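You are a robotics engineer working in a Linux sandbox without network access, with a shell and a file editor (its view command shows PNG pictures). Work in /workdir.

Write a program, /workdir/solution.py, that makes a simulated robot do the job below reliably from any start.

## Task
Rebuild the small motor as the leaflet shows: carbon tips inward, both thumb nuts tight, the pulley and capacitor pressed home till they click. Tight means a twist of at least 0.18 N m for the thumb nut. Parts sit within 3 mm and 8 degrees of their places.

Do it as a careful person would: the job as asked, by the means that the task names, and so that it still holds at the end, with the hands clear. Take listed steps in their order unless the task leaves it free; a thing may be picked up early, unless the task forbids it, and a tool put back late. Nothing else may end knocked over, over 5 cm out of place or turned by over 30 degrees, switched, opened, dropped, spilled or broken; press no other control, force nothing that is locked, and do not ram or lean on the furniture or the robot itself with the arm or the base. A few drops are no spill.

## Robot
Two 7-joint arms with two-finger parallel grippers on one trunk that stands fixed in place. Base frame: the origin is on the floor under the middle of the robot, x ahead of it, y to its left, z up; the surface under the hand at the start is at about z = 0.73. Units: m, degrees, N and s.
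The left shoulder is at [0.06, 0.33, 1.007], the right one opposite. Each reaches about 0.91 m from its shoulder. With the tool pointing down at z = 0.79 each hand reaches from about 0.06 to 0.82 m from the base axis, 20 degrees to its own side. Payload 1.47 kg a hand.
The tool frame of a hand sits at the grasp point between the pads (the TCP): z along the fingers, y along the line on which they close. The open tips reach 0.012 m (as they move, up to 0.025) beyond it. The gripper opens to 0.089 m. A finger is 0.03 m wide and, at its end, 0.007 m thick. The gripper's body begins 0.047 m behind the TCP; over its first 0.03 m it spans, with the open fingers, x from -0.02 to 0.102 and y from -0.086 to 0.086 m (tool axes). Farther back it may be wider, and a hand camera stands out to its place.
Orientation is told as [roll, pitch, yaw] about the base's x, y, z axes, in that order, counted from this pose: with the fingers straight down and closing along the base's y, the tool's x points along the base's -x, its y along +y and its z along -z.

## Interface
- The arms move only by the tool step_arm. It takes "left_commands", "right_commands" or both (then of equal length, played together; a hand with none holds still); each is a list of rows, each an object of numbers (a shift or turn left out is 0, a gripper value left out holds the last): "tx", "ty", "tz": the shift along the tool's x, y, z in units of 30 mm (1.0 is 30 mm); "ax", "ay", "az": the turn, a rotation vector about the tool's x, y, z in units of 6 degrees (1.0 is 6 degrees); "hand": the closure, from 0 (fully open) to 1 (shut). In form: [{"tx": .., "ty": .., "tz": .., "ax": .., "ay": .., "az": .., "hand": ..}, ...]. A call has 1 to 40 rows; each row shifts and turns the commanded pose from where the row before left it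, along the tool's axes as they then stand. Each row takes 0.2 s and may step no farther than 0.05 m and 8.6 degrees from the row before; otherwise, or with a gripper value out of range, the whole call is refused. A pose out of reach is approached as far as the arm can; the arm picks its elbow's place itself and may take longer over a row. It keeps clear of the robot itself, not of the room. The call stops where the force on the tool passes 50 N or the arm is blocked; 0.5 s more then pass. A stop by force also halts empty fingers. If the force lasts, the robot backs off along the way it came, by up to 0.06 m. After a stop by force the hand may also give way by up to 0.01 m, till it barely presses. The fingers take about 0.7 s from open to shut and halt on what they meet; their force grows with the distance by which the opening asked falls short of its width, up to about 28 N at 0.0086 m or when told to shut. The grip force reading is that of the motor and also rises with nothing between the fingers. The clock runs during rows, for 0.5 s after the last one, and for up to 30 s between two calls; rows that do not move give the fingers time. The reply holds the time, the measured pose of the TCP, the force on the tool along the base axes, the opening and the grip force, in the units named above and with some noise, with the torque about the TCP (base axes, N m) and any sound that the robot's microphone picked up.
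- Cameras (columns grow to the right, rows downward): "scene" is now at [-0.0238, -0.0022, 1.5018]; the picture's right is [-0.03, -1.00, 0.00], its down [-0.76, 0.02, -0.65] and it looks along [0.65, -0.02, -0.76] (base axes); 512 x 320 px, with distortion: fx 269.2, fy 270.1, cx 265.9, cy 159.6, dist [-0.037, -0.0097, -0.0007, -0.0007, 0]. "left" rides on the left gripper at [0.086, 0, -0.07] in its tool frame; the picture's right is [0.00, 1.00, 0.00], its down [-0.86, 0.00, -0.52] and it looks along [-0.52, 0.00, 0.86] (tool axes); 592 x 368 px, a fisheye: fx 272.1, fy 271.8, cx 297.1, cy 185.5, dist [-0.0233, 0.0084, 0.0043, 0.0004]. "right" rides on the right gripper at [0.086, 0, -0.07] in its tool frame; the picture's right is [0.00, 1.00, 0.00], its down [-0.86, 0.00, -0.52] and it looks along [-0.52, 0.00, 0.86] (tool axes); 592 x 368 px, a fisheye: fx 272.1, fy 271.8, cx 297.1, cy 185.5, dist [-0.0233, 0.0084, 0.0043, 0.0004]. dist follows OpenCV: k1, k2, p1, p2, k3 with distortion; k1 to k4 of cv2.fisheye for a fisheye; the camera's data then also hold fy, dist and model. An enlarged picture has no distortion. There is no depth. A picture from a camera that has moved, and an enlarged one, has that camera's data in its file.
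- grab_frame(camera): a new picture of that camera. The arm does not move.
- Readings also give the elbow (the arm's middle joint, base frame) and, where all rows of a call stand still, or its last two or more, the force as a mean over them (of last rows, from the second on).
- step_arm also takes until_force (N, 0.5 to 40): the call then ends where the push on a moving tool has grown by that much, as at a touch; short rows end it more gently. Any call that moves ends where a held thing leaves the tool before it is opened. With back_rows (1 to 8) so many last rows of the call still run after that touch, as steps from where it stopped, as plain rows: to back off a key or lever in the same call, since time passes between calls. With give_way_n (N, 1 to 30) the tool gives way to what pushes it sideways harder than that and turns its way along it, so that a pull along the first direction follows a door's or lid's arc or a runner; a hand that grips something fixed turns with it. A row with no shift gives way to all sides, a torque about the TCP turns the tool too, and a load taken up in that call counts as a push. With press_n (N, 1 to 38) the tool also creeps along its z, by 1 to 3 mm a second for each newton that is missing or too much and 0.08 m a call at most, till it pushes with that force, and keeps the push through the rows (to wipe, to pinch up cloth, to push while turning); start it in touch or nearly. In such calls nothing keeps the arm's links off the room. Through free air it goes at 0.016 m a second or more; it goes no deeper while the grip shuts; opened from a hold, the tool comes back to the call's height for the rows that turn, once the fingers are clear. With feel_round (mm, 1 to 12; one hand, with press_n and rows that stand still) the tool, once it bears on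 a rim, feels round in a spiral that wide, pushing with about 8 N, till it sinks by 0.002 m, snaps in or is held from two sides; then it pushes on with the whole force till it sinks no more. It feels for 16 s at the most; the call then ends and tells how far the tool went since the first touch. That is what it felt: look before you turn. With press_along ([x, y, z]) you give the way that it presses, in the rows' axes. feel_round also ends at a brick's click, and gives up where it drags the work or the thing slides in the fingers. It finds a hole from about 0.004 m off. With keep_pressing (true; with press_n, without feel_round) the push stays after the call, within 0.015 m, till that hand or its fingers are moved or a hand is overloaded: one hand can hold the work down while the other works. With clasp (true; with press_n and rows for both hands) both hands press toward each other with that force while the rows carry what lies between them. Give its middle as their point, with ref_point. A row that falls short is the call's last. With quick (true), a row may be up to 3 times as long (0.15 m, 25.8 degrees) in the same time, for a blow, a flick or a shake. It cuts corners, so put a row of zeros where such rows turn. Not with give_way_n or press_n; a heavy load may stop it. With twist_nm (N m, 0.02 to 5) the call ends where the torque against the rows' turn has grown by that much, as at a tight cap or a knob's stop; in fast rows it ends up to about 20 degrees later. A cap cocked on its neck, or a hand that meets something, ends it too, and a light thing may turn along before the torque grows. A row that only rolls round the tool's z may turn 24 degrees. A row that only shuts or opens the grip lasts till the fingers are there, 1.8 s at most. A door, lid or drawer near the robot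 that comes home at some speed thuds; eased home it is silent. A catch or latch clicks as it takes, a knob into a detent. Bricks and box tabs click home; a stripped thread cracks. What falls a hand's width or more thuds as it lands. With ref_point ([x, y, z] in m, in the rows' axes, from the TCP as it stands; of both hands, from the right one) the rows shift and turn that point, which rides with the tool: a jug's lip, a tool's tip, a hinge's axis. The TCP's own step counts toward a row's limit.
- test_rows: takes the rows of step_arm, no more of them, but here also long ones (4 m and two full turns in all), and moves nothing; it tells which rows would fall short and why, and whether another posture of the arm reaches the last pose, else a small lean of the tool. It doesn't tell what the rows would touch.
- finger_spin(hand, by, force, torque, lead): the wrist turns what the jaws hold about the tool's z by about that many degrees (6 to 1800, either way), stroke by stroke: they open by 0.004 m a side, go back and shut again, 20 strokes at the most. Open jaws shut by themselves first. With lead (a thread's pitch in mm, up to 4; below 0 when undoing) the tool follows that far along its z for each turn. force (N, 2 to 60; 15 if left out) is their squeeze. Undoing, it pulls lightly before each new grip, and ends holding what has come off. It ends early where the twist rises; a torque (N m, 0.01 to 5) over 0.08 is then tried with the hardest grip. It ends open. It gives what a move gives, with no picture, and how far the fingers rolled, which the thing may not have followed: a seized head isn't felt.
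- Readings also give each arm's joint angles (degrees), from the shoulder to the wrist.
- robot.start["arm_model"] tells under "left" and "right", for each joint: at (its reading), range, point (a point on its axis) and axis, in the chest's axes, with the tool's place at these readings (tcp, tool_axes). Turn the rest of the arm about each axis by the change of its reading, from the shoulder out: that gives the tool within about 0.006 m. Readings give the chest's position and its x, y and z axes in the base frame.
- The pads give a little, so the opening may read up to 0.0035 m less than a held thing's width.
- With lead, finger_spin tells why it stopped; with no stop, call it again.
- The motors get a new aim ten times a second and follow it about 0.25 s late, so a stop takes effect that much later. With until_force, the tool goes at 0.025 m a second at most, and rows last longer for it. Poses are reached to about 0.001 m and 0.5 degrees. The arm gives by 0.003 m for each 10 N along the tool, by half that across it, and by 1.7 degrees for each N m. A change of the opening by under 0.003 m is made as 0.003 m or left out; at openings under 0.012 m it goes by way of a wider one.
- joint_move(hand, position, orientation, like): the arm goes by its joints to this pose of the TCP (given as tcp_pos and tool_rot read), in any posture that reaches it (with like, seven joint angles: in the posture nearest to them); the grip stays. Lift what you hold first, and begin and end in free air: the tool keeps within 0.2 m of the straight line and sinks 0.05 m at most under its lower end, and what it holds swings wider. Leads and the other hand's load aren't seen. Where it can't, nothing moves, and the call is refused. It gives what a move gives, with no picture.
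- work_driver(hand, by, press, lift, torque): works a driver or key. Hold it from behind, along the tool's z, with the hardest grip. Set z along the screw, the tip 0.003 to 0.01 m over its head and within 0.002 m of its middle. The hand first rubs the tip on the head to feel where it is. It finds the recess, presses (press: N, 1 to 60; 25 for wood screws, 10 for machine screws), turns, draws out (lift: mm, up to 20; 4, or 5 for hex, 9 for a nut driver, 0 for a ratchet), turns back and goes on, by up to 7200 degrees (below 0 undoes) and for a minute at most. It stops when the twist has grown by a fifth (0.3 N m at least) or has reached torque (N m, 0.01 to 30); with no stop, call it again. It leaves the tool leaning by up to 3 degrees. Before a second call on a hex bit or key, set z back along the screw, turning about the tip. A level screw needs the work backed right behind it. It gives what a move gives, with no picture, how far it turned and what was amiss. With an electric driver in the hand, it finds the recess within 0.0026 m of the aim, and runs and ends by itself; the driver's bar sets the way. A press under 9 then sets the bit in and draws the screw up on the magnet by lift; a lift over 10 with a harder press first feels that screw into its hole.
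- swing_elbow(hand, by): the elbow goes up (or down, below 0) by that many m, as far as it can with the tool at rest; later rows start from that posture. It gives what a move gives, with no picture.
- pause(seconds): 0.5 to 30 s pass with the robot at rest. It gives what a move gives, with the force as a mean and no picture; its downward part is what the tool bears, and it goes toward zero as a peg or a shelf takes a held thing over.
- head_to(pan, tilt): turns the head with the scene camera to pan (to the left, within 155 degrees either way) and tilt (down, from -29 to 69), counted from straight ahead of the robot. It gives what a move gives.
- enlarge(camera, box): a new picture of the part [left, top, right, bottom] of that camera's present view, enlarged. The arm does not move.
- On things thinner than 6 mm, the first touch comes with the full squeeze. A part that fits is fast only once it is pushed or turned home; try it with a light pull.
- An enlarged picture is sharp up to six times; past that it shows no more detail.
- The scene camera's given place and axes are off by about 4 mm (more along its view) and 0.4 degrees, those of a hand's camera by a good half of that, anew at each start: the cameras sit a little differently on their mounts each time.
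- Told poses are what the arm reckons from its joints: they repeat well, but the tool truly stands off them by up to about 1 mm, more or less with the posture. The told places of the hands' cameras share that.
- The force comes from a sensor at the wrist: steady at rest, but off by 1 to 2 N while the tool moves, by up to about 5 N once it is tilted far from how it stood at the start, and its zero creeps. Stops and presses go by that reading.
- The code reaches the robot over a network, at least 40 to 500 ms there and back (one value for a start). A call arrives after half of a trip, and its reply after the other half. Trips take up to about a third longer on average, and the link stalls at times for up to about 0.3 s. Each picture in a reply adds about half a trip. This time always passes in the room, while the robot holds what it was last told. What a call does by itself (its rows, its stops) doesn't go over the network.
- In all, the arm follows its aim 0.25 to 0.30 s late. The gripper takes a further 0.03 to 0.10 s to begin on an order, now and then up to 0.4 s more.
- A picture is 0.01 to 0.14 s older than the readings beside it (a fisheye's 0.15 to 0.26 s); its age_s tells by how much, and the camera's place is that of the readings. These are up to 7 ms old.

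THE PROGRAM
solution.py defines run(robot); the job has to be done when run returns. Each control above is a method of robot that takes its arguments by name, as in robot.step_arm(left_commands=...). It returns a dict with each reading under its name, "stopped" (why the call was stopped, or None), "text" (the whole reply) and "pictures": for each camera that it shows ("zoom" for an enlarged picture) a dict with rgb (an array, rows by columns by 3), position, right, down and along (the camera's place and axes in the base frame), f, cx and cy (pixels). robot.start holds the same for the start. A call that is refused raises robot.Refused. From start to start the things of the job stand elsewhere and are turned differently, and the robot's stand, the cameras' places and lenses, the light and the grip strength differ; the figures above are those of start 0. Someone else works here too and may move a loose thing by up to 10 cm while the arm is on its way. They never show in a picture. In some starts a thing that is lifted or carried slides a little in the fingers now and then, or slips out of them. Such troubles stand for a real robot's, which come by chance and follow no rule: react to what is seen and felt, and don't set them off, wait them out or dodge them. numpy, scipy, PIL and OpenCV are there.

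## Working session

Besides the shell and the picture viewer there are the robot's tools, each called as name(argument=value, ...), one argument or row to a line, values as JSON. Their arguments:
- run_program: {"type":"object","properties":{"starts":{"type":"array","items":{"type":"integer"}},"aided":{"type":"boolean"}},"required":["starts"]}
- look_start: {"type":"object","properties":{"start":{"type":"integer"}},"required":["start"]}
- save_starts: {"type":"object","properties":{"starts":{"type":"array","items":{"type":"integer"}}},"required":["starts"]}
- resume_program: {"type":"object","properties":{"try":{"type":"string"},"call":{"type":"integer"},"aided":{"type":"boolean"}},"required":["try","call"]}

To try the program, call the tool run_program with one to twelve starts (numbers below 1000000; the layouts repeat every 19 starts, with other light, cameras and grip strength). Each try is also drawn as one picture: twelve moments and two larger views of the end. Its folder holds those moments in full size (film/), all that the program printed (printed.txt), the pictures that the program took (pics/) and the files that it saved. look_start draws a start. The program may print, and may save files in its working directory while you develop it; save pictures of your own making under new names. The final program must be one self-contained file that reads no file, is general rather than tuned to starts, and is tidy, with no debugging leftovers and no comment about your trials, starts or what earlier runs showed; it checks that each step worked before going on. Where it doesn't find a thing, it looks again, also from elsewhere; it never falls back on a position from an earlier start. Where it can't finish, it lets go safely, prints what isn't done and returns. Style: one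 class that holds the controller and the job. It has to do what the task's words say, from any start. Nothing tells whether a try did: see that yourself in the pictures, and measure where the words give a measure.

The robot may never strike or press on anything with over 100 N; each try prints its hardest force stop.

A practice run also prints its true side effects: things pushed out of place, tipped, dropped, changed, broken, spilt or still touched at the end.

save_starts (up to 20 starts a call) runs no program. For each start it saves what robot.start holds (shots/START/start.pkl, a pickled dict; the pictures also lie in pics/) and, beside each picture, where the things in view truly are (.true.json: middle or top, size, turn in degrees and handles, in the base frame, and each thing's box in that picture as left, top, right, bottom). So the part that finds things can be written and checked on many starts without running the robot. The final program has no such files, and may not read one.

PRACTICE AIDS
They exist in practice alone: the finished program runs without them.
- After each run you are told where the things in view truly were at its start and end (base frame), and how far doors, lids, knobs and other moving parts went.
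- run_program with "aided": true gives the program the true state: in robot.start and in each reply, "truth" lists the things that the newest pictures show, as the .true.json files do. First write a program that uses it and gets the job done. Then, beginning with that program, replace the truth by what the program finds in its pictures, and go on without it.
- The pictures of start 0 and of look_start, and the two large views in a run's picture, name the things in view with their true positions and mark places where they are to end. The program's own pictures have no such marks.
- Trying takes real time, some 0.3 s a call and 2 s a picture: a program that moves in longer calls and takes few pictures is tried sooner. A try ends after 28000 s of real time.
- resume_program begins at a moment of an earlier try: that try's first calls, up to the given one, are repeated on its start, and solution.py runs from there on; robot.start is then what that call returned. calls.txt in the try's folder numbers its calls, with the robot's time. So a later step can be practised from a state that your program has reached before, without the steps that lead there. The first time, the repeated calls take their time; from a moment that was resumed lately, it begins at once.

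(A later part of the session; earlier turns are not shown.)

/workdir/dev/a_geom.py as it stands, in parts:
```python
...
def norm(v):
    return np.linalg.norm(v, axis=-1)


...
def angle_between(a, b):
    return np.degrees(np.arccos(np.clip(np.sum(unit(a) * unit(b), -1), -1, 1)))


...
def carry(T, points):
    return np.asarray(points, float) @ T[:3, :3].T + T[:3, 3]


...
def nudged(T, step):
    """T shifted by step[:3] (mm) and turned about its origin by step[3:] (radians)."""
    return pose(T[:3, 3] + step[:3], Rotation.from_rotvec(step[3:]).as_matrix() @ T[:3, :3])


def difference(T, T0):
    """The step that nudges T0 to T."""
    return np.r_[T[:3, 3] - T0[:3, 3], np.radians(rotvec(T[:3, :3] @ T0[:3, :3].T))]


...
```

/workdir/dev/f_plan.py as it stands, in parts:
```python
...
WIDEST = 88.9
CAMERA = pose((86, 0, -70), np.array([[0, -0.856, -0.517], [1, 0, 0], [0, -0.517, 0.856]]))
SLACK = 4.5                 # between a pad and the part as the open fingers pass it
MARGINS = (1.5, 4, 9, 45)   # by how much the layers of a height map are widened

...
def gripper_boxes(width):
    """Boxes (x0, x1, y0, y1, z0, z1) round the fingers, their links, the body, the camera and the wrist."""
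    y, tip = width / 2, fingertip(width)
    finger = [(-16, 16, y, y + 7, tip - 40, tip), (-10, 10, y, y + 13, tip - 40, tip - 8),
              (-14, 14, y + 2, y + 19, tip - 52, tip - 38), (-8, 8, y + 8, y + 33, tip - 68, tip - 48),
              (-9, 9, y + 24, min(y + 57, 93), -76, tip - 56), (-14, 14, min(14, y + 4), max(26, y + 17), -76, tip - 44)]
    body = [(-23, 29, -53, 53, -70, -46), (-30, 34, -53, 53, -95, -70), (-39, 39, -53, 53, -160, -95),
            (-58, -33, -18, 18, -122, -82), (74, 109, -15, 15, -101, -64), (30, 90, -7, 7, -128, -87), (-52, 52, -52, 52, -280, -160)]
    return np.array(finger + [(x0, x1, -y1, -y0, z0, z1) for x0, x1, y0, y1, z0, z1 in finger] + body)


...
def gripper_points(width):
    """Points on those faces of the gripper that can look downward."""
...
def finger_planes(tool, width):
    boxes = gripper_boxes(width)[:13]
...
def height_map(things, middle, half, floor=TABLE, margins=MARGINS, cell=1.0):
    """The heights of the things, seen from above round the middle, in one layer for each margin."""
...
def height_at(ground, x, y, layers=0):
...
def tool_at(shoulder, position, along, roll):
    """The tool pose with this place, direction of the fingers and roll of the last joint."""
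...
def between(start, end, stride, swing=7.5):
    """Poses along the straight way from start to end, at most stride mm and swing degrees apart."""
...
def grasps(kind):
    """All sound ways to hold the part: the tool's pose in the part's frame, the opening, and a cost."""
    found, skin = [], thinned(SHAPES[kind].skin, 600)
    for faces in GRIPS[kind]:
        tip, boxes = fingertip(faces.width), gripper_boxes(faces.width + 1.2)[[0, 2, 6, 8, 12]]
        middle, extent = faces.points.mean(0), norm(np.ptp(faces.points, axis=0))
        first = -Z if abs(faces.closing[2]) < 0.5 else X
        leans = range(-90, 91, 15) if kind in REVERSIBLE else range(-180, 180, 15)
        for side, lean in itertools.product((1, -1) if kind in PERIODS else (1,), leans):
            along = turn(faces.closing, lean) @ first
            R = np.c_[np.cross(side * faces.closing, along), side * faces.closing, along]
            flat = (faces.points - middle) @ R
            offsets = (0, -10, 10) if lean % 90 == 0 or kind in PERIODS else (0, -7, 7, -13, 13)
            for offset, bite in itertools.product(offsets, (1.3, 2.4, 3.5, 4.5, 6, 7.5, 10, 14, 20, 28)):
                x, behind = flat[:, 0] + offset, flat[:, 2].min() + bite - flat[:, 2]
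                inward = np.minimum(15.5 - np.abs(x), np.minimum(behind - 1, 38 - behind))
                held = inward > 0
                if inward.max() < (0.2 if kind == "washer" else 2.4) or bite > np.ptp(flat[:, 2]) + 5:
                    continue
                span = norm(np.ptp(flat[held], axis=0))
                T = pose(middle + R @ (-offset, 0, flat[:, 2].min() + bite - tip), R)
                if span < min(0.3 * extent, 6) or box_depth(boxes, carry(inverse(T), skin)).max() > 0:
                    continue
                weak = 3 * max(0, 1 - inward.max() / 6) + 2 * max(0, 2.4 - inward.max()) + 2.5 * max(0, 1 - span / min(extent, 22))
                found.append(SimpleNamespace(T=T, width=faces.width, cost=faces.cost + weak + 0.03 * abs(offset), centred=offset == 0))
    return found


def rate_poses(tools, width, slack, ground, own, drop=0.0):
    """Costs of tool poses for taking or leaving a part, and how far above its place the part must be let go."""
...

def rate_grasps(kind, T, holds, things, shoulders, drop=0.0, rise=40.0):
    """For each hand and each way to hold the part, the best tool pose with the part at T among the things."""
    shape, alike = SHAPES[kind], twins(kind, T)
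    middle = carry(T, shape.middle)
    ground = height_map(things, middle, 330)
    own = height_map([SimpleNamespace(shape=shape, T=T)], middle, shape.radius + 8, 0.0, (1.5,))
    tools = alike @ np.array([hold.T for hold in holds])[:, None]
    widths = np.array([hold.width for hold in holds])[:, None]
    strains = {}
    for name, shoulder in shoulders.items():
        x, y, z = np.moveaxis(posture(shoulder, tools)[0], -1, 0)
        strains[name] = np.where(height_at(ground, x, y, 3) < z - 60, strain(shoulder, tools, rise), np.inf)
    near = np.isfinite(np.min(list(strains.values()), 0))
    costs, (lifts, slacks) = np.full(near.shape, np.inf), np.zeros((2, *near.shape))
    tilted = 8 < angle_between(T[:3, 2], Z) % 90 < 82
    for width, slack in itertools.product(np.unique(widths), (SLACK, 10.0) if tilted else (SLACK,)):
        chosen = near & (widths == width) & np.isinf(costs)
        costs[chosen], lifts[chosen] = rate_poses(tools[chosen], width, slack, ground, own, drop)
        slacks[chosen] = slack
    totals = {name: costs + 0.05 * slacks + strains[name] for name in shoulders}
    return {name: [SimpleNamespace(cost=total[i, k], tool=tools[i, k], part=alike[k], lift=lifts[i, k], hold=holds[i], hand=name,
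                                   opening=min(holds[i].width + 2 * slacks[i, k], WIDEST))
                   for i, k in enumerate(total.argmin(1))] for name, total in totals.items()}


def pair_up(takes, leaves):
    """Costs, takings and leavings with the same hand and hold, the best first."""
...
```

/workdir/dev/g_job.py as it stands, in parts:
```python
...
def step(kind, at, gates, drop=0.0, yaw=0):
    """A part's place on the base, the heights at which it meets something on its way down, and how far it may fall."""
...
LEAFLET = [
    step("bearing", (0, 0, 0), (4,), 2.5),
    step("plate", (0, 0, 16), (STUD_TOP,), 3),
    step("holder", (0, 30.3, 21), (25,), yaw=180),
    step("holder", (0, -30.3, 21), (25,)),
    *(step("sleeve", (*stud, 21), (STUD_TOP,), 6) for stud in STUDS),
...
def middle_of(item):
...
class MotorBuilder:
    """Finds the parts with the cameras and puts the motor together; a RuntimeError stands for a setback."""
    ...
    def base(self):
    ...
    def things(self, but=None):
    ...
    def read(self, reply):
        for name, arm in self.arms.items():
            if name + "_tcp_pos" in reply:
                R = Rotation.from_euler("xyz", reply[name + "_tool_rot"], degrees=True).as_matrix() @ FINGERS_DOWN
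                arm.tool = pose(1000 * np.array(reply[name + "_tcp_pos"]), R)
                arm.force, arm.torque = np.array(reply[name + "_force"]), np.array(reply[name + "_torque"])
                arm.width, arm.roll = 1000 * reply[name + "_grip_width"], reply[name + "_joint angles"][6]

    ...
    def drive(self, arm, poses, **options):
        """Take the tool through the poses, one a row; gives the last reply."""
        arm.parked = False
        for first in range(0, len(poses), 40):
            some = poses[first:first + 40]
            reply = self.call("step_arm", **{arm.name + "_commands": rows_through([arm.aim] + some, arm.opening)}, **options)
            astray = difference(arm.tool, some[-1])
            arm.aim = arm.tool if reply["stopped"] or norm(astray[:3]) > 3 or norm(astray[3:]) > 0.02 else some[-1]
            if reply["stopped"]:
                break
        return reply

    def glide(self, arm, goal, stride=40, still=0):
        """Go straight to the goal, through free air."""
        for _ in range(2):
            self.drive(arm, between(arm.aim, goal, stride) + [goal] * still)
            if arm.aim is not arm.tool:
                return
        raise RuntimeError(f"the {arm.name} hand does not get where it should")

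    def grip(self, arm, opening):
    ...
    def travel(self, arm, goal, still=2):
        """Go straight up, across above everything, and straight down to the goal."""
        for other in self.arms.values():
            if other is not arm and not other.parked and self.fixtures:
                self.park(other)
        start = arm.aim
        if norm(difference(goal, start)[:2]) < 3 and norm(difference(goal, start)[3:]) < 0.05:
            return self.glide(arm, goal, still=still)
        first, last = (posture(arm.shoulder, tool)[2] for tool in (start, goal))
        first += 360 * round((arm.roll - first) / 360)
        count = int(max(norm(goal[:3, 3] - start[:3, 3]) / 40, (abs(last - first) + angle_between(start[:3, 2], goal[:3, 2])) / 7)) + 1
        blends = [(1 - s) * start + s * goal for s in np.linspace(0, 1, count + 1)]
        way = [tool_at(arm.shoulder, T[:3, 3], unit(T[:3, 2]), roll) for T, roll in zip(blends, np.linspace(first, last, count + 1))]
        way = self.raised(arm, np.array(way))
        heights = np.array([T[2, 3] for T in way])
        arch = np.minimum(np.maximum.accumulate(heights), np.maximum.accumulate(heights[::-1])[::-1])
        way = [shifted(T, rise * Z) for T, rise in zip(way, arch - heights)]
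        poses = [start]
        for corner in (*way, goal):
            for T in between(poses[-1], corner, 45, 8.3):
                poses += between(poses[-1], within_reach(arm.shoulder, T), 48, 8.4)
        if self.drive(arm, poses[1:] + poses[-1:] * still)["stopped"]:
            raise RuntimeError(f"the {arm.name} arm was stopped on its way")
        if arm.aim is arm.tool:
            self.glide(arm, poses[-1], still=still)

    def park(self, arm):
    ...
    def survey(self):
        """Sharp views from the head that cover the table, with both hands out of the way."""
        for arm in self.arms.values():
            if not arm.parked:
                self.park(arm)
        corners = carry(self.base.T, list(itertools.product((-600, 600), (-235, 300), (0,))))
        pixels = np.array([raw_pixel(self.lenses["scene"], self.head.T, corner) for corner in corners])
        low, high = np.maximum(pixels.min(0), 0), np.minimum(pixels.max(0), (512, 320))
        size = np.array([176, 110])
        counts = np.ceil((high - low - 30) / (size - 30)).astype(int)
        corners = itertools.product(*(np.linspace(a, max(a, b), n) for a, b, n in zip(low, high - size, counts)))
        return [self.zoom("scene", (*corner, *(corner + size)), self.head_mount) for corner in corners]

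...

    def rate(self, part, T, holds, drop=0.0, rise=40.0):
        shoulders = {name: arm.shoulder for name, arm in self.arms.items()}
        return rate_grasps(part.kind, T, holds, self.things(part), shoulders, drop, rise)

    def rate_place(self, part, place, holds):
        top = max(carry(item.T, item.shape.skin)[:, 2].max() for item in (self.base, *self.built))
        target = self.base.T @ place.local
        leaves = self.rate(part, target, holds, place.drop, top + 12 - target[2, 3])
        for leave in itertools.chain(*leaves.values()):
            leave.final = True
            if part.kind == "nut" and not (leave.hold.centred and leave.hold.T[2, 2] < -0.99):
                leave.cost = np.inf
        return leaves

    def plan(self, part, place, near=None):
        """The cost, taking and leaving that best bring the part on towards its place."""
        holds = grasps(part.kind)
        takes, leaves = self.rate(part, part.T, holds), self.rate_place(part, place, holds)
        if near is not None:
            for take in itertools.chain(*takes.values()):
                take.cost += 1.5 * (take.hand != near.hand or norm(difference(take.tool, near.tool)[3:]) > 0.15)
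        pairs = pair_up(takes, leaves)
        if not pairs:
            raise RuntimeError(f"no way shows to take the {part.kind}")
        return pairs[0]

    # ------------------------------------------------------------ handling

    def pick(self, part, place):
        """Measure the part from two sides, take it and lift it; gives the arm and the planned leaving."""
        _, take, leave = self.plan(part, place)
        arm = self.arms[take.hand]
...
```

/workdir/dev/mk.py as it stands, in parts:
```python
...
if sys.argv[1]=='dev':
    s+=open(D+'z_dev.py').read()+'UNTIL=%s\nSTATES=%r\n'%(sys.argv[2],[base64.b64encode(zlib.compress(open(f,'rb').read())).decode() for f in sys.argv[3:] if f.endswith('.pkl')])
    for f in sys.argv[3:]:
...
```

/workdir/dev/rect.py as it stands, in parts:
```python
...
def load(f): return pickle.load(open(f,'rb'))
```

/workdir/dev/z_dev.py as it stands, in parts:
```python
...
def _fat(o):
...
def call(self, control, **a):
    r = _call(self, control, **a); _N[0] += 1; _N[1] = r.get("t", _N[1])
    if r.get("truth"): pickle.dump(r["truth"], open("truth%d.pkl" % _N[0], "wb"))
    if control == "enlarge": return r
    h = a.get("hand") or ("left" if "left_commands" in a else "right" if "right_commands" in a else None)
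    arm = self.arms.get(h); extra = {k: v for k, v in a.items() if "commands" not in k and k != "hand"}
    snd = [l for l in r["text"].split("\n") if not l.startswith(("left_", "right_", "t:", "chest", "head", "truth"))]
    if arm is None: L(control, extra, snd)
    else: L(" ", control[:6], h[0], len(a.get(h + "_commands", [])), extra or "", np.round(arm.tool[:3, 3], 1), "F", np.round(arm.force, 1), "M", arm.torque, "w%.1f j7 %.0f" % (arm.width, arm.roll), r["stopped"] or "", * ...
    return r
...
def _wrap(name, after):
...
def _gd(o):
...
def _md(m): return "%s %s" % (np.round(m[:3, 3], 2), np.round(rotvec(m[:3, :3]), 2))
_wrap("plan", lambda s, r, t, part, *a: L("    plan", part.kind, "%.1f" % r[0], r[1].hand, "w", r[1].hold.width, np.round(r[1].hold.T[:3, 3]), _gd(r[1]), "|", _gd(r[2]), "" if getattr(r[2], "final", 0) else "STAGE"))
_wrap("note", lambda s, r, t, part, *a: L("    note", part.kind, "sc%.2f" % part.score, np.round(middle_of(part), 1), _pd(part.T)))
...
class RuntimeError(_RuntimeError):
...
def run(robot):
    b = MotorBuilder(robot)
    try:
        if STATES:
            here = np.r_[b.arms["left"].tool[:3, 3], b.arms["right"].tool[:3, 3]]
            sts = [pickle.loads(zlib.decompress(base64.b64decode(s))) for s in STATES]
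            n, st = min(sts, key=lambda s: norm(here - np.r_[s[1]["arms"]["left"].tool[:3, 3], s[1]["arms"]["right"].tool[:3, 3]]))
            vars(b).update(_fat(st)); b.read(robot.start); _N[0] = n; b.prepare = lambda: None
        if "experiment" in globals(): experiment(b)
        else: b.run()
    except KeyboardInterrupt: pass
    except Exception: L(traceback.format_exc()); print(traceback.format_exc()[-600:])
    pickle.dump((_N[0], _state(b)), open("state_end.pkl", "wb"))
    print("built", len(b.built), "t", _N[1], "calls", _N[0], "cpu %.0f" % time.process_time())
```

```bash
cd /workdir/dev; python - <<'E'
s=open('g_job.py').read()
s=s.replace('''1000 * reply[name + "_grip_width"], reply[name + "_joint angles"][6]''','''1000 * reply[name + "_grip_width"], arm.side * reply[name + "_joint angles"][6]''')
s=s.replace('''            astray = difference(arm.tool, some[-1])
            arm.aim = arm.tool if reply["stopped"] or norm(astray[:3]) > 3 or norm(astray[3:]) > 0.02 else some[-1]
            if reply["stopped"]:
                break
''','''            if reply["stopped"] or "out of reach" in reply["text"]:
                arm.aim = arm.tool
                break
            arm.aim = some[-1]
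''')
open('g_job.py','w').write(s)
s=open('z_dev.py').read()
s=s.replace('''"head", "truth"))]''','''"head", "truth")) and "joints allow" not in l]''')
open('z_dev.py','w').write(s)
E
python mk.py dev 5
```

```text
1655 lines
```

run_program(
  starts=[0],
  aided=true,
)

```text
start 0: the program ran to its end; ended at 95 s after 31 calls; force stops 0; side effects: none; picture: runs/011_start0/film.png
truly, at the start (base frame, m): ball bearing middle [0.518, 0.108, 0.734], turned -177.0 degrees; ball bearing middle [0.519, -0.193, 0.745], turned -19.0 degrees; brush plate middle [0.54, 0.32, 0.751], turned -90.0 degrees; brush holder middle [0.453, 0.243, 0.747], turned -115.0 degrees; brush holder middle [0.617, 0.294, 0.747], turned -164.0 degrees; spacer sleeve middle [0.653, 0.414, 0.736], turned 0.0 degrees; spacer sleeve middle [0.469, 0.279, 0.754], turned 172.0 degrees; spacer sleeve middle [0.475, -0.157, 0.754], turned -131.0 degrees; spacer sleeve middle [0.561, -0.147, 0.754], turned -105.0 degrees; small stator middle [0.721, 0.29, 0.762], turned -169.0 degrees; wound rotor middle [0.739, -0.289, 0.8], turned -25.0 degrees; cooling fan middle [0.664, -0.344, 0.748], turned -91.0 degrees; bearing bracket middle [0.563, -0.304, 0.753], turned 91.0 degrees; washer middle [0.529, -0.241, 0.748], turned -91.0 degrees; washer middle [0.528, -0.291, 0.748], turned -91.0 degrees; thumb nut middle [0.469, -0.231, 0.747], turned 105.0 degrees
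truly, at the end (base frame, m): ball bearing middle [0.518, 0.108, 0.734], turned -177.0 degrees; ball bearing middle [0.519, -0.193, 0.745], turned -19.0 degrees; brush plate middle [0.54, 0.32, 0.751], turned -90.0 degrees; brush holder middle [0.453, 0.243, 0.747], turned -115.0 degrees; brush holder middle [0.617, 0.294, 0.747], turned -164.0 degrees; spacer sleeve middle [0.653, 0.414, 0.736], turned 0.0 degrees; spacer sleeve middle [0.469, 0.279, 0.754], turned 172.0 degrees; spacer sleeve middle [0.475, -0.157, 0.754], turned -131.0 degrees; spacer sleeve middle [0.561, -0.147, 0.754], turned -105.0 degrees; small stator middle [0.721, 0.29, 0.762], turned -169.0 degrees; wound rotor middle [0.739, -0.289, 0.8], turned -25.0 degrees; cooling fan middle [0.664, -0.344, 0.748], turned -91.0 degrees; bearing bracket middle [0.563, -0.304, 0.753], turned 91.0 degrees; washer middle [0.529, -0.241, 0.748], turned -91.0 degrees; washer middle [0.528, -0.291, 0.748], turned -91.0 degrees; thumb nut middle [0.469, -0.231, 0.747], turned 105.0 degrees
[31] no way shows to take the bearing
 part: self.plan(part, place)[0] - 3 * part.score)
  File "solution.py", line 1548, in <lambda>
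    part = min(parts, key=lambda part: self.plan(part, place)[0] - 3 * part.score)
                                       ~~~~~~~~~^^^^^^^^^^^^^
  File "solution.py", line 1619, in g
    t0 = time.process_time(); r = f(self, *a, **k); after(self, r, time.process_time() - t0, *a); return r
                                  ~^^^^^^^^^^^^^^^
  File "solution.py", line 1436, in plan
    raise RuntimeError(f"no way shows to take the {part.kind}")
<run_path>.RuntimeError: no way shows to take the bearing

built 0 t 93.9 calls 31 cpu 42
```

```bash
cd /workdir; grep -v "view" runs/011_start0/log.txt | head -50 | cut -c1-1000
```

```text
[1 9]   step_a l 40  [ 342.4  530.6 1009.7] F [-0.4 -0.3 -0.1] M [ 0.04 -0.05  0.01] w88.8 j7 -10 
[2 11]   step_a l 6  [ 330.2  580.6 1007.8] F [-0.4 -0.2  0. ] M [ 0.03 -0.06  0.  ] w88.8 j7 6 
[2 11]      off [ 0.2  0.6 -2.2] [ 0.1 -0.1  0. ]
[3 20]   step_a r 40  [ 344.4 -514.4 1022.7] F [ 0.  -0.3  0.1] M [ 0.05 -0.01  0.01] w88.8 j7 12 
[4 22]   step_a r 10  [ 330.5 -579.8 1009.5] F [ 0.1 -0.2  0.2] M [0.04 0.01 0.  ] w88.8 j7 -16 
[5 24] head_to {'pan': 0, 'tilt': 52} []
[7 31]   step_a l 20  [580.2  20.  917.8] F [-0.4 -0.6 -0.4] M [ 0.06 -0.08  0.05] w88.8 j7 5 
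[7 31]      off [-0.2  0.3 -2.8] [ 0.1 -0.  -0.1]
[8 31]     fit calibrate_hand base sup0.85 sc1.09 [604.3  -1.2 742.6] z[0.002 0.    1.   ] yaw-90.2 d [-1.1 -0.2  0.6] [-0.   0.1 -0.1]
[9 37]   step_a l 24  [598.1 -10.8 916.4] F [-0.5 -0.2  0.2] M [ 0.02 -0.07 -0.02] w88.8 j7 101 
[9 37]      off [-0.3  0.  -2.5] [-0.1 -0.   0.1]
[10 37]     fit calibrate_hand base sup0.85 sc1.08 [606.3  -2.  742.4] z[0.003 0.001 1.   ] yaw-90.2 d [-0.1  0.5  0.4] [-0.1  0.2  1.9]
[11 41]   step_a l 16  [655.6  10.3 913.5] F [ 0.4 -0.4  0.2] M [ 0.05  0.05 -0.01] w88.8 j7 42 
[11 41]      off [-0.3  0.2 -2. ] [ 0.1  0.1 -0. ]
[12 41]     fit calibrate_hand base sup0.79 sc1.00 [605.   -2.2 743.1] z[0.006 0.001 1.   ] yaw-90.2 d [-1.2 -0.1  1.1] [-0.1  0.3  0. ]
[13 48]   step_a l 25  [588.   68.9 920.2] F [ 0.5 -0.2  0. ] M [ 0.03  0.06 -0.05] w88.8 j7 -99 
[13 48]      off [ 0.2  0.1 -1.7] [-0.1 -0.2  0.2]
[14 48]     fit calibrate_hand base sup0.81 sc1.04 [604.1  -0.2 742.8] z[0.002 0.001 1.   ] yaw-90.1 d [-0.4 -0.6  0.8] [-0.   0.1 -1.9]
[15 52]   step_a l 15  [597.8 -10.4 914.4] F [-0.1 -0.1  0.3] M [ 0.02 -0.01  0.  ] w88.8 j7 -86 
[15 52]      off [-0.1  0.  -2.3] [-0.2 -0.3  0.1]
[16 52]     fit calibrate_hand base sup0.76 sc1.01 [604.7   1.  743. ] z[0.004 0.003 1.   ] yaw-90.2 d [0.6 1.2 1. ] [-0.2  0.2  2. ]
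[16 52] MOUNT left [-1.52 -0.76 -0.32] [-0.    0.02 -0.02] base [605.5  -0.5 742.9] z[0.002 0.001 1.   ] yaw-90.2
[17 60]   step_a l 32  [ 330.1  580.1 1006.8] F [-0.1  0.1  0.1] M [-0.02 -0.02  0.  ] w88.8 j7 1 
[17 60]      off [ 0.1  0.1 -3.2] [-0.1 -0.1  0. ]
[18 65]   step_a r 20  [574.3 -19.  920.7] F [ 0.  -0.3  0.2] M [0.03 0.01 0.02] w88.8 j7 9 
[19 65]     fit calibrate_hand base sup0.89 sc1.12 [606.1   1.5 743.4] z[0.001 0.001 1.   ] yaw-90.2 d [0.5 2.  1.2] [ 0.  -0.1  1.9]
[20 71]   step_a r 24  [600.9  11.4 919.3] F [ 0.1 -0.5  0. ] M [ 0.08 -0.01 -0.01] w88.8 j7 -90 
[21 71]     fit calibrate_hand base sup0.80 sc1.02 [605.5  -1.7 743.4] z[0.003 0.004 1.   ] yaw-90.2 d [0.3 0.2 1.4] [-0.2  0.1  2. ]
[22 75]   step_a r 16  [655.6 -14.  916.1] F [ 0.  -0.1  0.1] M [0.01 0.   0.  ] w88.8 j7 -35 
[22 75]      off [ 1.2 -0.2  0.6] [ 0.  -0.2 -0.3]
[23 75]     fit calibrate_hand base sup0.78 sc0.98 [606.4  -0.2 743.1] z[0.001 0.002 1.   ] yaw-90.2 d [1.6 1.3 1.1] [-0.1  0.1  2. ]
[24 82]   step_a r 25  [589.6 -71.1 922.2] F [ 0.1  0.2 -0.2] M [0. 0. 0.] w88.8 j7 106 
[24 82]      off [ 0.7 -0.1  0.3] [-0.1 -0.4 -0.2]
[25 82]     fit calibrate_hand base sup0.78 sc1.01 [604.5   2.8 744.4] z[ 0.002 -0.     1.   ] yaw-90.2 d [-0.1 -0.4  2.4] [ 0.   0.1 -0. ]
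[26 86]   step_a r 15  [599.5  12.8 916.7] F [ 0.3 -0.2  0.2] M [0.02 0.04 0.  ] w88.8 j7 96 
[26 86]      off [ 1.   0.1 -0. ] [ 0.1 -0.3 -0.1]
[27 86]     fit calibrate_hand base sup0.81 sc1.06 [602.8   1.7 743. ] z[ 0.002 -0.003  1.   ] yaw-90.2 d [0.3 0.5 1. ] [0.2 0.1 0.1]
[27 86] MOUNT right [ 0.53  1.99 -0.01] [-0.07 -0.05 -0.09] base [604.2   0.1 743.8] z[0.002 0.    1.   ] yaw-90.1
[28 94]   step_a r 32  [ 329.6 -580.7 1009. ] F [ 0.3 -0.3  0.3] M [0.05 0.04 0.  ] w88.8 j7 -10 
[28 94]      off [-0.4 -0.7 -1. ] [ 0.1 -0.1  0.1]
[31 94]     fit calibrate_head base sup0.82 sc1.10 [607.9  -0.9 746.8] z[ 0.008 -0.004  1.   ] yaw-90.1 d [-4.4 -1.7  4.7] [ 0.2  0.4 -0.1]
[31 94]     fit calibrate_head left board sup0.88 sc1.17 [598.8 259.3 741.1] z[0.002 0.001 1.   ] yaw-90.2 d [-2.4 -2.1  1.9] [-0.1  0.1 -0. ]
[31 94]     fit calibrate_head right board sup0.93 sc1.25 [ 583.1 -267.7  741.6] z[ 0.003 -0.002  1.   ] yaw-91.2 d [-3.5 -0.   2.3] [ 0.1  0.2 -0.1]
[31 94] MOUNT head [-0.52  6.06 -1.4 ] [ 0.08 -0.03 -0.05] left board [594.1 260.5 739.1] z[ 0. -0.  1.] yaw-90.1 right board [ 579.2 -266.8  739.3] z[0.    0.001 1.   ] yaw-91.2 base [604.2   0.1 743.8] z[0.002 0.    1.   ] yaw-90.1 leaflet [824.5  46.7 730. ] z[-0.079 -0.997  0.   ] yaw-4.5
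[31 94] PARTS 32s sleeve 1.14 [ 561 -147  754] up1.0; sleeve 1.12 [ 474 -157  754] up1.0; sleeve 1.10 [469 280 754] up1.0; plate 1.09 [546 324 744] up1.0; bearing 1.06 [517 109 734] up1.0; nut 1.03 [ 481 -290  747] up1.0; fan 1.03 [ 667 -346  744] up1.0; bracket 1.02 [ 566 -305  746] up-1.0; nut 1.01 [ 467 -231  747] up1.0; sleeve 1.00 [653 415 736] up0.0; pulley 1.00 [ 455 -435  745] up-0.0; washer 0.96 [ 533 -244  740] up1.0; stator 0.95 [729 294 753] up1.0; washer 0.93 [ 532 -294  740] up1.0; capacitor 0.89 [728 175 752] up0.1; rotor 0.88 [ 738 -290  800] up1.0; holder 0.87 [616 295 747] up1.0; bearing 0.83 [ 521 -194  744] up1.0; holder 0.82 [453 244 747] up1.0;
[31 94] ==== STEP 0 bearing call 31
[31 94] !!!! SETBACK no way shows to take the bearing
[31 94] Traceback (most recent call last):
  File "solution.py", line 1648, in run
    else: b.run()
```

```bash
cd /workdir/dev; cat > off.py <<'E'
# offline helper: loads the dev build without running; state(), view()
import os,sys,glob,time
os.chdir('/tmp')
_D='/workdir/dev/'
for _f in 'dv a_geom b_shapes c_vision d_parts e_find f_plan g_job z_dev'.split(): exec(compile(open(_D+_f+'.py').read(),_f,'exec'),globals())
UNTIL=99
def L(*a): print(*[np.round(x,2) if isinstance(x,(np.ndarray,float)) else x for x in a])
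def _b(st):
    b=MotorBuilder.__new__(MotorBuilder); vars(b).update(_fat(st)); return b
def state(run,k):
    return _b(pickle.load(open('/workdir/runs/%s/state%s.pkl'%(run,'%02d'%k if isinstance(k,int) else k),'rb'))[1])
def view(run,n):
    v,st,who,cam=pickle.load(open('/workdir/runs/%s/v%03d.pkl'%(run,n),'rb')); v=_fat(v); b=_b(st); v.who=who; v.cam=cam
    if cam in b.arms: v.fingers=finger_planes(b.arms[cam].tool,b.arms[cam].width)
    return v,b
def views(run,who=None):
    out=[]
    for f in sorted(glob.glob('/workdir/runs/%s/v[0-9]*.pkl'%run),key=lambda f:int(os.path.basename(f)[1:-4])):
        n=int(os.path.basename(f)[1:-4])
        if who is None or pickle.load(open(f,'rb'))[2] in who: out.append(n)
    return out
E
cat > /tmp/a.py <<'E'
exec(open('/workdir/dev/off.py').read())
b=state('011_start0',0); pl=LEAFLET[0]
for p in b.loose:
    if p.kind=='bearing':
        H=grasps('bearing'); t=b.rate(p,p.T,H); l=b.rate_place(p,pl,H)
        for i,h in enumerate(H):
            if np.isfinite(l['left'][i].cost): print(i,h.T[:3,3].round(1),h.T[:3,2].round(2),round(h.cost,1),t['left'][i].cost.round(1),t['right'][i].cost.round(1),_gd(l['left'][i]))
        print(len(H),sum(np.isfinite(x.cost) for x in t['left']))
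E
OMP_NUM_THREADS=1 python /tmp/a.py | head -30
```

```text
198 16
198 21
```

```bash
cat > /tmp/a.py <<'E'
exec(open('/workdir/dev/off.py').read())
b=state('011_start0',0); pl=LEAFLET[0]; pl.drop=12
p=[p for p in b.loose if p.kind=='bearing'][0]
H=grasps('bearing'); t=b.rate(p,p.T,H); l=b.rate_place(p,pl,H)
for i,h in enumerate(H):
    if np.isfinite(l['left'][i].cost) and np.isfinite(t['left'][i].cost): print(i,h.T[:3,3].round(1),h.T[:3,2].round(2),round(h.cost,1),t['left'][i].cost.round(1),_gd(l['left'][i]))
g=height_map(b.things(p),b.base.T[:3,3],330)
o=min(l['left'],key=lambda o:o.lift if np.isfinite(o.cost) else 99); P=carry(o.tool,gripper_points(39)); d=height_at(g,P[:,0],P[:,1])-P[:,2]
print(gripper_points(39)[np.argsort(-d)[:4]],np.sort(d)[-4:],_gd(o))
E
OMP_NUM_THREADS=1 python /tmp/a.py | head -30
```

```text
154 [ 7.8  0.  30.7] [-0.71  0.   -0.71] 3.6 1.2 yaw-180 lean45 roll0 c2.7 l4.1
155 [ 7.1  0.  30. ] [-0.71  0.   -0.71] 2.6 2.4 yaw-180 lean45 roll0 c2.9 l4.8
[[ 10.       -32.5       16.088425]
 [ 10.        32.5       16.088425]
 [ 16.        19.5       24.088425]
 [ 16.       -19.5       24.088425]] [1.61587026 1.61621796 3.51346749 3.51349835] yaw-0 lean-45 roll-0 c4.0 l4.1
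```

```bash
cd /workdir/dev; python - <<'E'
s=open('f_plan.py').read()
s=s.replace("(-14, 14, y + 2, y + 19, tip - 52, tip - 38)","(-14, 14, y + 2, y + 17.5, tip - 52, tip - 38)")
s=s.replace("(30, 90, -7, 7, -128, -87),","(30, 55, -7, 7, -128, -101), (55, 90, -7, 7, -118, -87),\n           ")
s=s.replace("SLACK = 4.5                 # between a pad and the part as the open fingers pass it\n","")
s=s.replace("else (0, -7, 7, -13, 13)","else (0, -6, 6, -9.5, 9.5, -13, 13)")
s=s.replace('''def rate_grasps(kind, T, holds, things, shoulders, drop=0.0, rise=40.0):
    """For each hand and each way to hold the part, the best tool pose with the part at T among the things."""''','''def rate_grasps(kind, T, holds, things, shoulders, slacks, drop, rise):
    """For each hand and each way to hold the part, the best tool pose with the part at T among the things.

    The open pads pass the part by the first of the slacks that will do."""''')
s=s.replace('''    costs, (lifts, slacks) = np.full(near.shape, np.inf), np.zeros((2, *near.shape))
    tilted = 8 < angle_between(T[:3, 2], Z) % 90 < 82
    for width, slack in itertools.product(np.unique(widths), (SLACK, 10.0) if tilted else (SLACK,)):
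        chosen = near & (widths == width) & np.isinf(costs)
        costs[chosen], lifts[chosen] = rate_poses(tools[chosen], width, slack, ground, own, drop)
        slacks[chosen] = slack
    totals = {name: costs + 0.05 * slacks + strains[name] for name in shoulders}
''','''    costs, (lifts, openings) = np.full(near.shape, np.inf), np.zeros((2, *near.shape))
    for width, (rank, slack) in itertools.product(np.unique(widths), enumerate(slacks)):
        chosen = near & (widths == width) & np.isinf(costs)
        costs[chosen], lifts[chosen] = rate_poses(tools[chosen], width, slack, ground, own, drop)
        costs[chosen] += 0.7 * rank
        openings[chosen] = min(width + 2 * slack, WIDEST)
    totals = {name: costs + strains[name] for name in shoulders}
''')
s=s.replace("opening=min(holds[i].width + 2 * slacks[i, k], WIDEST))","opening=openings[i, k])")
open('f_plan.py','w').write(s)
s=open('g_job.py').read()
s=s.replace('''    def rate(self, part, T, holds, drop=0.0, rise=40.0):
        shoulders = {name: arm.shoulder for name, arm in self.arms.items()}
        return rate_grasps(part.kind, T, holds, self.things(part), shoulders, drop, rise)
''','''    def rate(self, part, T, holds, slacks=(4.5, 2.5, 10), drop=0.0, rise=40.0):
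        shoulders = {name: arm.shoulder for name, arm in self.arms.items()}
        return rate_grasps(part.kind, T, holds, self.things(part), shoulders, slacks, drop, rise)
''')
s=s.replace("self.rate(part, target, holds, place.drop,","self.rate(part, target, holds, (2.2,), place.drop,")
s=s.replace('step("bearing", (0, 0, 0), (4,), 2.5)','step("bearing", (0, 0, 0), (4,), 3.2)')
s=s.replace("(-235, 300), (0,))","(-235, 280), (0, 60))")
s=s.replace('''        for _ in range(2):
            self.drive(arm, between(arm.aim, goal, stride) + [goal] * still)
            if arm.aim is not arm.tool:
                return
        raise RuntimeError(f"the {arm.name} hand does not get where it should")
''','''        self.follow(arm, between(arm.aim, goal, stride), still)

    def follow(self, arm, poses, still):
        """Pass through the poses in free air; after still rows, learn from where the tool comes to rest."""
        if self.drive(arm, poses + poses[-1:] * still)["stopped"] or arm.aim is arm.tool:
            raise RuntimeError(f"the {arm.name} hand does not get where it should")
        if still:
            arm.aim = nudged(arm.aim, 0.6 * difference(arm.tool, arm.aim))
''')
s=s.replace('''        if self.drive(arm, poses[1:] + poses[-1:] * still)["stopped"]:
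            raise RuntimeError(f"the {arm.name} arm was stopped on its way")
        if arm.aim is arm.tool:
            self.glide(arm, poses[-1], still=still)
''','''        self.follow(arm, poses[1:], still)
''')
open('g_job.py','w').write(s)
E
cat > /tmp/a.py <<'E'
exec(open('/workdir/dev/off.py').read())
b=state('011_start0',0)
for pl in LEAFLET:
    ps=[p for p in b.loose if p.kind==pl.kind]; t0=time.time()
    for p in ps:
        try: r=b.plan(p,pl); print('     hold %.1f'%r[1].hold.cost,len(grasps(p.kind)),'%.1fs'%(time.time()-t0)); break
        except Exception as e: pass
    b.loose=[q for q in b.loose if q is not p]; p.T=b.base.T@pl.local; b.built.append(p)
E
OMP_NUM_THREADS=1 python /tmp/a.py | paste - - | cut -c1-200
```

```text
    plan bearing 7.0 right w 30 [ 8.  0. 31.] yaw-103 lean45 roll0 c0.7 l0.0 | yaw-180 lean45 roll0 c2.6 l2.7 	     hold 3.6 276 0.3s
    plan plate 4.4 left w 22 [ 0. 41. 28.] yaw-180 lean-14 roll0 c0.3 l0.0 | yaw-0 lean-15 roll-0 c1.0 l0.0 	     hold 3.2 1666 1.3s
    plan holder 2.2 left w 12 [  0. -10.  32.] yaw-252 lean-1 roll-3 c0.2 l0.0 | yaw-180 lean-0 roll0 c1.2 l0.0 	     hold 0.8 2540 0.9s
    plan holder 1.3 left w 12 [ 0. -7. 34.] yaw-206 lean-14 roll-2 c0.3 l0.0 | yaw-0 lean-15 roll-0 c1.0 l0.0 	     hold 0.0 2540 0.1s
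    plan sleeve 2.0 left w 14 [12.  0. 35.] yaw-221 lean30 roll-0 c0.3 l0.0 | yaw-210 lean30 roll0 c0.8 l0.0 	     hold 0.9 313 0.6s
    plan sleeve 2.2 right w 14 [12.  0. 35.] yaw-99 lean30 roll1 c0.5 l0.0 | yaw-150 lean30 roll-0 c0.8 l0.0 	     hold 0.9 313 0.7s
    plan stator 0.3 left w 58 [-6.  0. 47.] yaw-169 lean15 roll-1 c0.1 l0.0 | yaw90 lean15 roll0 c0.2 l0.0 	     hold 0.0 636 0.6s
    plan rotor 0.2 right w 10 [  5.   0. 136.] yaw-180 lean16 roll0 c0.1 l0.0 | yaw-150 lean15 roll-0 c0.1 l0.0 	     hold 0.0 878 1.4s
    plan sleeve 0.9 left w 14 [ 0.  0. 34.] yaw-189 lean-0 roll-0 c0.0 l0.0 | yaw-210 lean-0 roll0 c0.5 l0.0 	     hold 0.4 313 0.8s
    plan sleeve 5.8 left w 14 [24.  0. 29.] yaw-89 lean-29 roll0 c0.8 l0.0 | yaw-165 lean60 roll-0 c1.8 l0.0 	     hold 3.1 313 0.5s
    plan fan 1.3 right w 54 [ 0.  0. 25.] yaw-181 lean-1 roll2 c0.0 l0.0 | yaw-120 lean-0 roll-0 c0.0 l0.0 	     hold 1.2 612 0.7s
!!!! SETBACK no way shows to take the bracket	[0] no way shows to take the bracket
!!!! SETBACK no way shows to take the washer	[0] no way shows to take the washer
!!!! SETBACK no way shows to take the washer	[0] no way shows to take the washer
!!!! SETBACK no way shows to take the washer	[0] no way shows to take the washer
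    plan bearing 3.5 right w 30 [ 0.  0. 27.] yaw-225 lean-2 roll-2 c0.2 l0.0 | yaw-135 lean-0 roll-0 c1.8 l6.1 	     hold 1.5 276 0.3s
    plan nut 1.1 right w 25.6 [ 0.  0. 30.] yaw-183 lean-4 roll-1 c0.1 l0.0 | yaw-135 lean-0 roll-0 c0.7 l0.0 	     hold 0.4 570 0.8s
    plan nut 0.5 right w 25.6 [ 0.  0. 30.] yaw-165 lean-1 roll-3 c0.0 l0.0 | yaw-135 lean-0 roll-0 c0.0 l0.0 	     hold 0.4 570 0.7s
    plan capacitor 3.6 left w 24 [20.  0. 31.] yaw-103 lean-11 roll15 c1.0 l0.0 | yaw-150 lean75 roll-0 c2.3 l0.0 	     hold 0.3 622 0.8s
    plan pulley 2.3 right w 30 [16.  0. 22.] yaw-86 lean-30 roll0 c1.0 l0.0 | yaw-105 lean60 roll-0 c1.3 l0.0 	     hold 0.0 576 0.7s
```

```bash
cd /workdir/dev; python - <<'E'
s=open('g_job.py').read()
s=s.replace('''        pairs = pair_up(takes, leaves)
        if not pairs:
            raise RuntimeError(f"no way shows to take the {part.kind}")
        return pairs[0]
''','''        pairs = pair_up(takes, leaves)
        if not pairs and near is not None:
            raise RuntimeError(f"no way shows to take the {part.kind}")
        return pairs[0] if pairs else (20.0, self.plain_take(part), None)

    def plain_take(self, part):
        """The nearer hand, straight above the part."""
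        arm = min(self.arms.values(), key=lambda arm: norm(arm.shoulder - middle_of(part)))
        return SimpleNamespace(hand=arm.name, tool=tool_at(arm.shoulder, middle_of(part), -Z, 0))
''')
open('g_job.py','w').write(s)
s=open('z_dev.py').read()
s=s.replace('''_wrap("plan", lambda s, r, t, part, *a: L(''','''_wrap("plan", lambda s, r, t, part, *a: r[2] is None or L(''')
open('z_dev.py','w').write(s)
E
python mk.py dev 8 ../runs/011_start0/state00.pkl
```

```text
1662 lines
```

resume_program(
  try="011_start0",
  call=31,
  aided=true,
)

```text
start 0: the program crashed; ended at 95 s after 0 calls; force stops 0; side effects: none; picture: runs/012_start0/film.png
truly, at the start (base frame, m): ball bearing middle [0.518, 0.108, 0.734], turned -177.0 degrees; ball bearing middle [0.519, -0.193, 0.745], turned -19.0 degrees; brush plate middle [0.54, 0.32, 0.751], turned -90.0 degrees; brush holder middle [0.453, 0.243, 0.747], turned -115.0 degrees; brush holder middle [0.617, 0.294, 0.747], turned -164.0 degrees; spacer sleeve middle [0.653, 0.414, 0.736], turned 0.0 degrees; spacer sleeve middle [0.469, 0.279, 0.754], turned 172.0 degrees; spacer sleeve middle [0.475, -0.157, 0.754], turned -131.0 degrees; spacer sleeve middle [0.561, -0.147, 0.754], turned -105.0 degrees; small stator middle [0.721, 0.29, 0.762], turned -169.0 degrees; wound rotor middle [0.739, -0.289, 0.8], turned -25.0 degrees; cooling fan middle [0.664, -0.344, 0.748], turned -91.0 degrees; bearing bracket middle [0.563, -0.304, 0.753], turned 91.0 degrees; washer middle [0.529, -0.241, 0.748], turned -91.0 degrees; washer middle [0.528, -0.291, 0.748], turned -91.0 degrees; thumb nut middle [0.469, -0.231, 0.747], turned 105.0 degrees
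truly, at the end (base frame, m): ball bearing middle [0.518, 0.108, 0.734], turned -177.0 degrees; ball bearing middle [0.519, -0.193, 0.745], turned -19.0 degrees; brush plate middle [0.54, 0.32, 0.751], turned -90.0 degrees; brush holder middle [0.453, 0.243, 0.747], turned -115.0 degrees; brush holder middle [0.617, 0.294, 0.747], turned -164.0 degrees; spacer sleeve middle [0.653, 0.414, 0.736], turned 0.0 degrees; spacer sleeve middle [0.469, 0.279, 0.754], turned 172.0 degrees; spacer sleeve middle [0.475, -0.157, 0.754], turned -131.0 degrees; spacer sleeve middle [0.561, -0.147, 0.754], turned -105.0 degrees; small stator middle [0.721, 0.29, 0.762], turned -169.0 degrees; wound rotor middle [0.739, -0.289, 0.8], turned -25.0 degrees; cooling fan middle [0.664, -0.344, 0.748], turned -91.0 degrees; bearing bracket middle [0.563, -0.304, 0.753], turned 91.0 degrees; washer middle [0.529, -0.241, 0.748], turned -91.0 degrees; washer middle [0.528, -0.291, 0.748], turned -91.0 degrees; thumb nut middle [0.469, -0.231, 0.747], turned 105.0 degrees
Traceback (most recent call last):
  File "solution.py", line 1655, in run
    else: b.run()
          ~~~~~^^
  File "solution.py", line 1562, in run
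    self.fit(place)
    ~~~~~~~~^^^^^^^
  File "solution.py", line 1639, in fit
    pickle.dump((_N[0], _state(self)), open("state%02d.pkl" % k, "wb"))
    ~~~~~~~~~~~^^^^^^^^^^^^^^^^^^^^^^^^^^^^^^^^^^^^^^^^^^^^^^^^^^^^^^^^
AttributeError: Can't get local object 'run.<locals>.<lambda>'

Traceback (most recent call last):
  File "solution.py", line 1658, in run
    pickle.dump((_N[0], _state(b)), open("state_end.pkl", "wb"))
    ~~~~~~~~~~~^^^^^^^^^^^^^^^^^^^^^^^^^^^^^^^^^^^^^^^^^^^^^^^^^
AttributeError: Can't get local object 'run.<locals>.<lambda>'
```

```bash
cd /workdir/dev; sed -i 's/b.prepare = lambda: None/MotorBuilder.prepare = lambda self: None/' z_dev.py; python mk.py dev 8 ../runs/011_start0/state00.pkl; pip list 2>/dev/null | grep -i -E "flake|lint|ruff"
```

```text
1662 lines
```

resume_program(
  try="011_start0",
  call=31,
  aided=true,
)

```text
start 0: the program ran to its end; ended at 121 s after 10 calls; force stops 0; side effects: none; picture: runs/013_start0/film.png
truly, at the start (base frame, m): ball bearing middle [0.518, 0.108, 0.734], turned -177.0 degrees; ball bearing middle [0.519, -0.193, 0.745], turned -19.0 degrees; brush plate middle [0.54, 0.32, 0.751], turned -90.0 degrees; brush holder middle [0.453, 0.243, 0.747], turned -115.0 degrees; brush holder middle [0.617, 0.294, 0.747], turned -164.0 degrees; spacer sleeve middle [0.653, 0.414, 0.736], turned 0.0 degrees; spacer sleeve middle [0.469, 0.279, 0.754], turned 172.0 degrees; spacer sleeve middle [0.475, -0.157, 0.754], turned -131.0 degrees; spacer sleeve middle [0.561, -0.147, 0.754], turned -105.0 degrees; small stator middle [0.721, 0.29, 0.762], turned -169.0 degrees; wound rotor middle [0.739, -0.289, 0.8], turned -25.0 degrees; cooling fan middle [0.664, -0.344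, 0.748], turned -91.0 degrees; bearing bracket middle [0.563, -0.304, 0.753], turned 91.0 degrees; washer middle [0.529, -0.241, 0.748], turned -91.0 degrees; washer middle [0.528, -0.291, 0.748], turned -91.0 degrees; thumb nut middle [0.469, -0.231, 0.747], turned 105.0 degrees
truly, at the end (base frame, m): ball bearing middle [0.525, 0.115, 0.734], turned 165.0 degrees; ball bearing middle [0.519, -0.193, 0.745], turned -19.0 degrees; brush plate middle [0.54, 0.32, 0.751], turned -90.0 degrees; brush holder middle [0.453, 0.243, 0.747], turned -115.0 degrees; brush holder middle [0.617, 0.294, 0.747], turned -164.0 degrees; spacer sleeve middle [0.653, 0.414, 0.736], turned 0.0 degrees; spacer sleeve middle [0.469, 0.279, 0.754], turned 172.0 degrees; spacer sleeve middle [0.475, -0.157, 0.754], turned -131.0 degrees; spacer sleeve middle [0.561, -0.147, 0.754], turned -105.0 degrees; small stator middle [0.721, 0.29, 0.762], turned -169.0 degrees; wound rotor middle [0.739, -0.289, 0.8], turned -25.0 degrees; cooling fan middle [0.664, -0.344, 0.748], turned -91.0 degrees; bearing bracket middle [0.563, -0.304, 0.753], turned 91.0 degrees; washer middle [0.529, -0.241, 0.748], turned -91.0 degrees; washer middle [0.528, -0.291, 0.748], turned -91.0 degrees; thumb nut middle [0.469, -0.231, 0.747], turned 105.0 degrees
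[41] the fingers did not close on the bearing
Traceback (most recent call last):
  File "solution.py", line 1655, in run
    else: b.run()
          ~~~~~^^
  File "solution.py", line 1562, in run
    self.fit(place)
    ~~~~~~~~^^^^^^^
  File "solution.py", line 1641, in fit
    return _fit(self, place)
  File "solution.py", line 1556, in fit
    arm, leave = self.pick(part, place)
                 ~~~~~~~~~^^^^^^^^^^^^^
  File "solution.py", line 1483, in pick
    raise RuntimeError(f"the fingers did not close on the {part.kind}")
<run_path>.RuntimeError: the fingers did not close on the bearing

built 0 t 121.1 calls 41 cpu 3
```

```bash
cd /workdir; grep -v "view" runs/013_start0/log.txt | head -22 | cut -c1-400; python -c "
import pickle,glob
print(glob.glob('runs/013_start0/truth*')); t=pickle.load(open(sorted(glob.glob('runs/013_start0/truth*'))[-1],'rb')); print(str(t)[:600])"
```

```text
[31 0] ==== STEP 0 bearing call 31
[31 0]     plan bearing 7.0 right w 30 [ 8.  0. 31.] yaw-103 lean45 roll0 c0.7 l0.0 | yaw-180 lean45 roll0 c2.6 l2.7 
[31 0]     plan bearing 6.9 left w 30 [ 8.  0. 31.] yaw-240 lean42 roll-1 c0.6 l0.0 | yaw-180 lean45 roll0 c2.6 l2.7 
[31 0]     plan bearing 7.0 right w 30 [ 8.  0. 31.] yaw-103 lean45 roll0 c0.7 l0.0 | yaw-180 lean45 roll0 c2.6 l2.7 
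[32 101]   step_a r 22  [411.5  92.9 920.8] F [ 0.1  0.1 -0.1] M [-0.01  0.01  0.01] w88.8 j7 65 
[33 101]     note bearing sc1.31 [522.2 107.7 738.8] [523.6 107.9 734.5] z[-0.318 -0.027  0.948] yaw-0.1
[33 101]     plan bearing 9.4 left w 30 [ 8.  0. 31.] yaw-204 lean60 roll-9 c3.1 l0.0 | yaw-180 lean45 roll0 c2.6 l2.7 
[34 107]   step_a r 20  [ 328.5 -580.  1010.6] F [0.1 0.  0.1] M [ 0.    0.   -0.01] w88.8 j7 -10 
[34 107]      off [-1.5  0.   0.6] [ 0.  -0.1  0.1]
[35 113]   step_a l 23  [507.1 110.1 794. ] F [-0.8 -0.1 -0.8] M [-0.01 -0.14  0.04] w39.2 j7 16 
[35 113]      off [ 0.  -0.3 -2.5] [-0.1 -0.  -0.1]
[36 113]     fit pick bearing sup0.32 sc0.84 [524.2 108.3 731.9] z[-0.49  -0.04   0.871] yaw-0.5 d [ 0.6  0.5 -2.6] [  0.8 -10.8  -0. ]
[36 113]     note bearing sc0.84 [521.8 108.  739.6] [523.5 108.1 735.4] z[-0.379 -0.017  0.925] yaw-4.9
[36 113]     plan bearing 7.9 left w 30 [ 8.  0. 31.] yaw-206 lean62 roll-11 c1.6 l0.0 | yaw-180 lean45 roll0 c2.6 l2.7 
[37 115]   step_a l 1  [505.3 110.9 794.5] F [-0.4 -0.4 -1. ] M [-0.01 -0.15  0.06] w39.2 j7 15 
[38 117]   step_a l 9 {'until_force': 6} [505.9 110.7 759.8] F [-0.4 -0.2 -0.8] M [-0.01 -0.12  0.04] w39.2 j7 17 
[38 117]      off [ 0.5 -0.5 -1.5] [ 0.2  0.1 -0.1]
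[39 119]   step_a l 1  [505.8 111.1 760.1] F [-0.5 -0.5 -0.9] M [ 0.   -0.14  0.09] w20.4 j7 17 
[39 119]      off [ 0.4 -0.1 -1.2] [ 0.1  0.1 -0. ]
[40 120]   step_a l 1  [505.8 110.9 760.2] F [-0.4 -0.6 -0.8] M [ 0.01 -0.11  0.09] w39.2 j7 17 
[40 120]      off [ 0.4 -0.3 -1.1] [ 0.1  0.1 -0. ]
[41 121]   step_a l 1  [505.  110.5 800.1] F [-1.  -0.3 -0.8] M [ 0.   -0.15  0.08] w39.2 j7 14 
['runs/013_start0/truth37.pkl', 'runs/013_start0/truth39.pkl', 'runs/013_start0/truth33.pkl', 'runs/013_start0/truth41.pkl', 'runs/013_start0/truth32.pkl', 'runs/013_start0/truth36.pkl', 'runs/013_start0/truth40.pkl', 'runs/013_start0/truth38.pkl', 'runs/013_start0/truth34.pkl', 'runs/013_start0/truth35.pkl']
[{'name': 'ball bearing', 'centre': [0.525, 0.115, 0.734], 'size': [0.03, 0.03, 0.009], 'yaw': 165.0, 'tilt': 0, 'foot_top_z': [0.73, 0.739]}, {'name': 'ball bearing', 'centre': [0.519, -0.193, 0.745], 'size': [0.03, 0.03, 0.009], 'yaw': -19.0, 'tilt': 6, 'foot_top_z': [0.738, 0.752]}, {'name': 'brush plate', 'centre': [0.54, 0.32, 0.751], 'size': [0.1, 0.092, 0.009], 'yaw': -90.0, 'tilt': 0, 'foot_top_z': [0.747, 0.756]}, {'name': 'brush holder', 'centre': [0.453, 0.243, 0.747], 'size': [0.012, 0.03, 0.017], 'yaw': -115.0, 'tilt': 0, 'foot_top_z': [0.739, 0.756]}, {'name': 'brush holder', 'ce
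```

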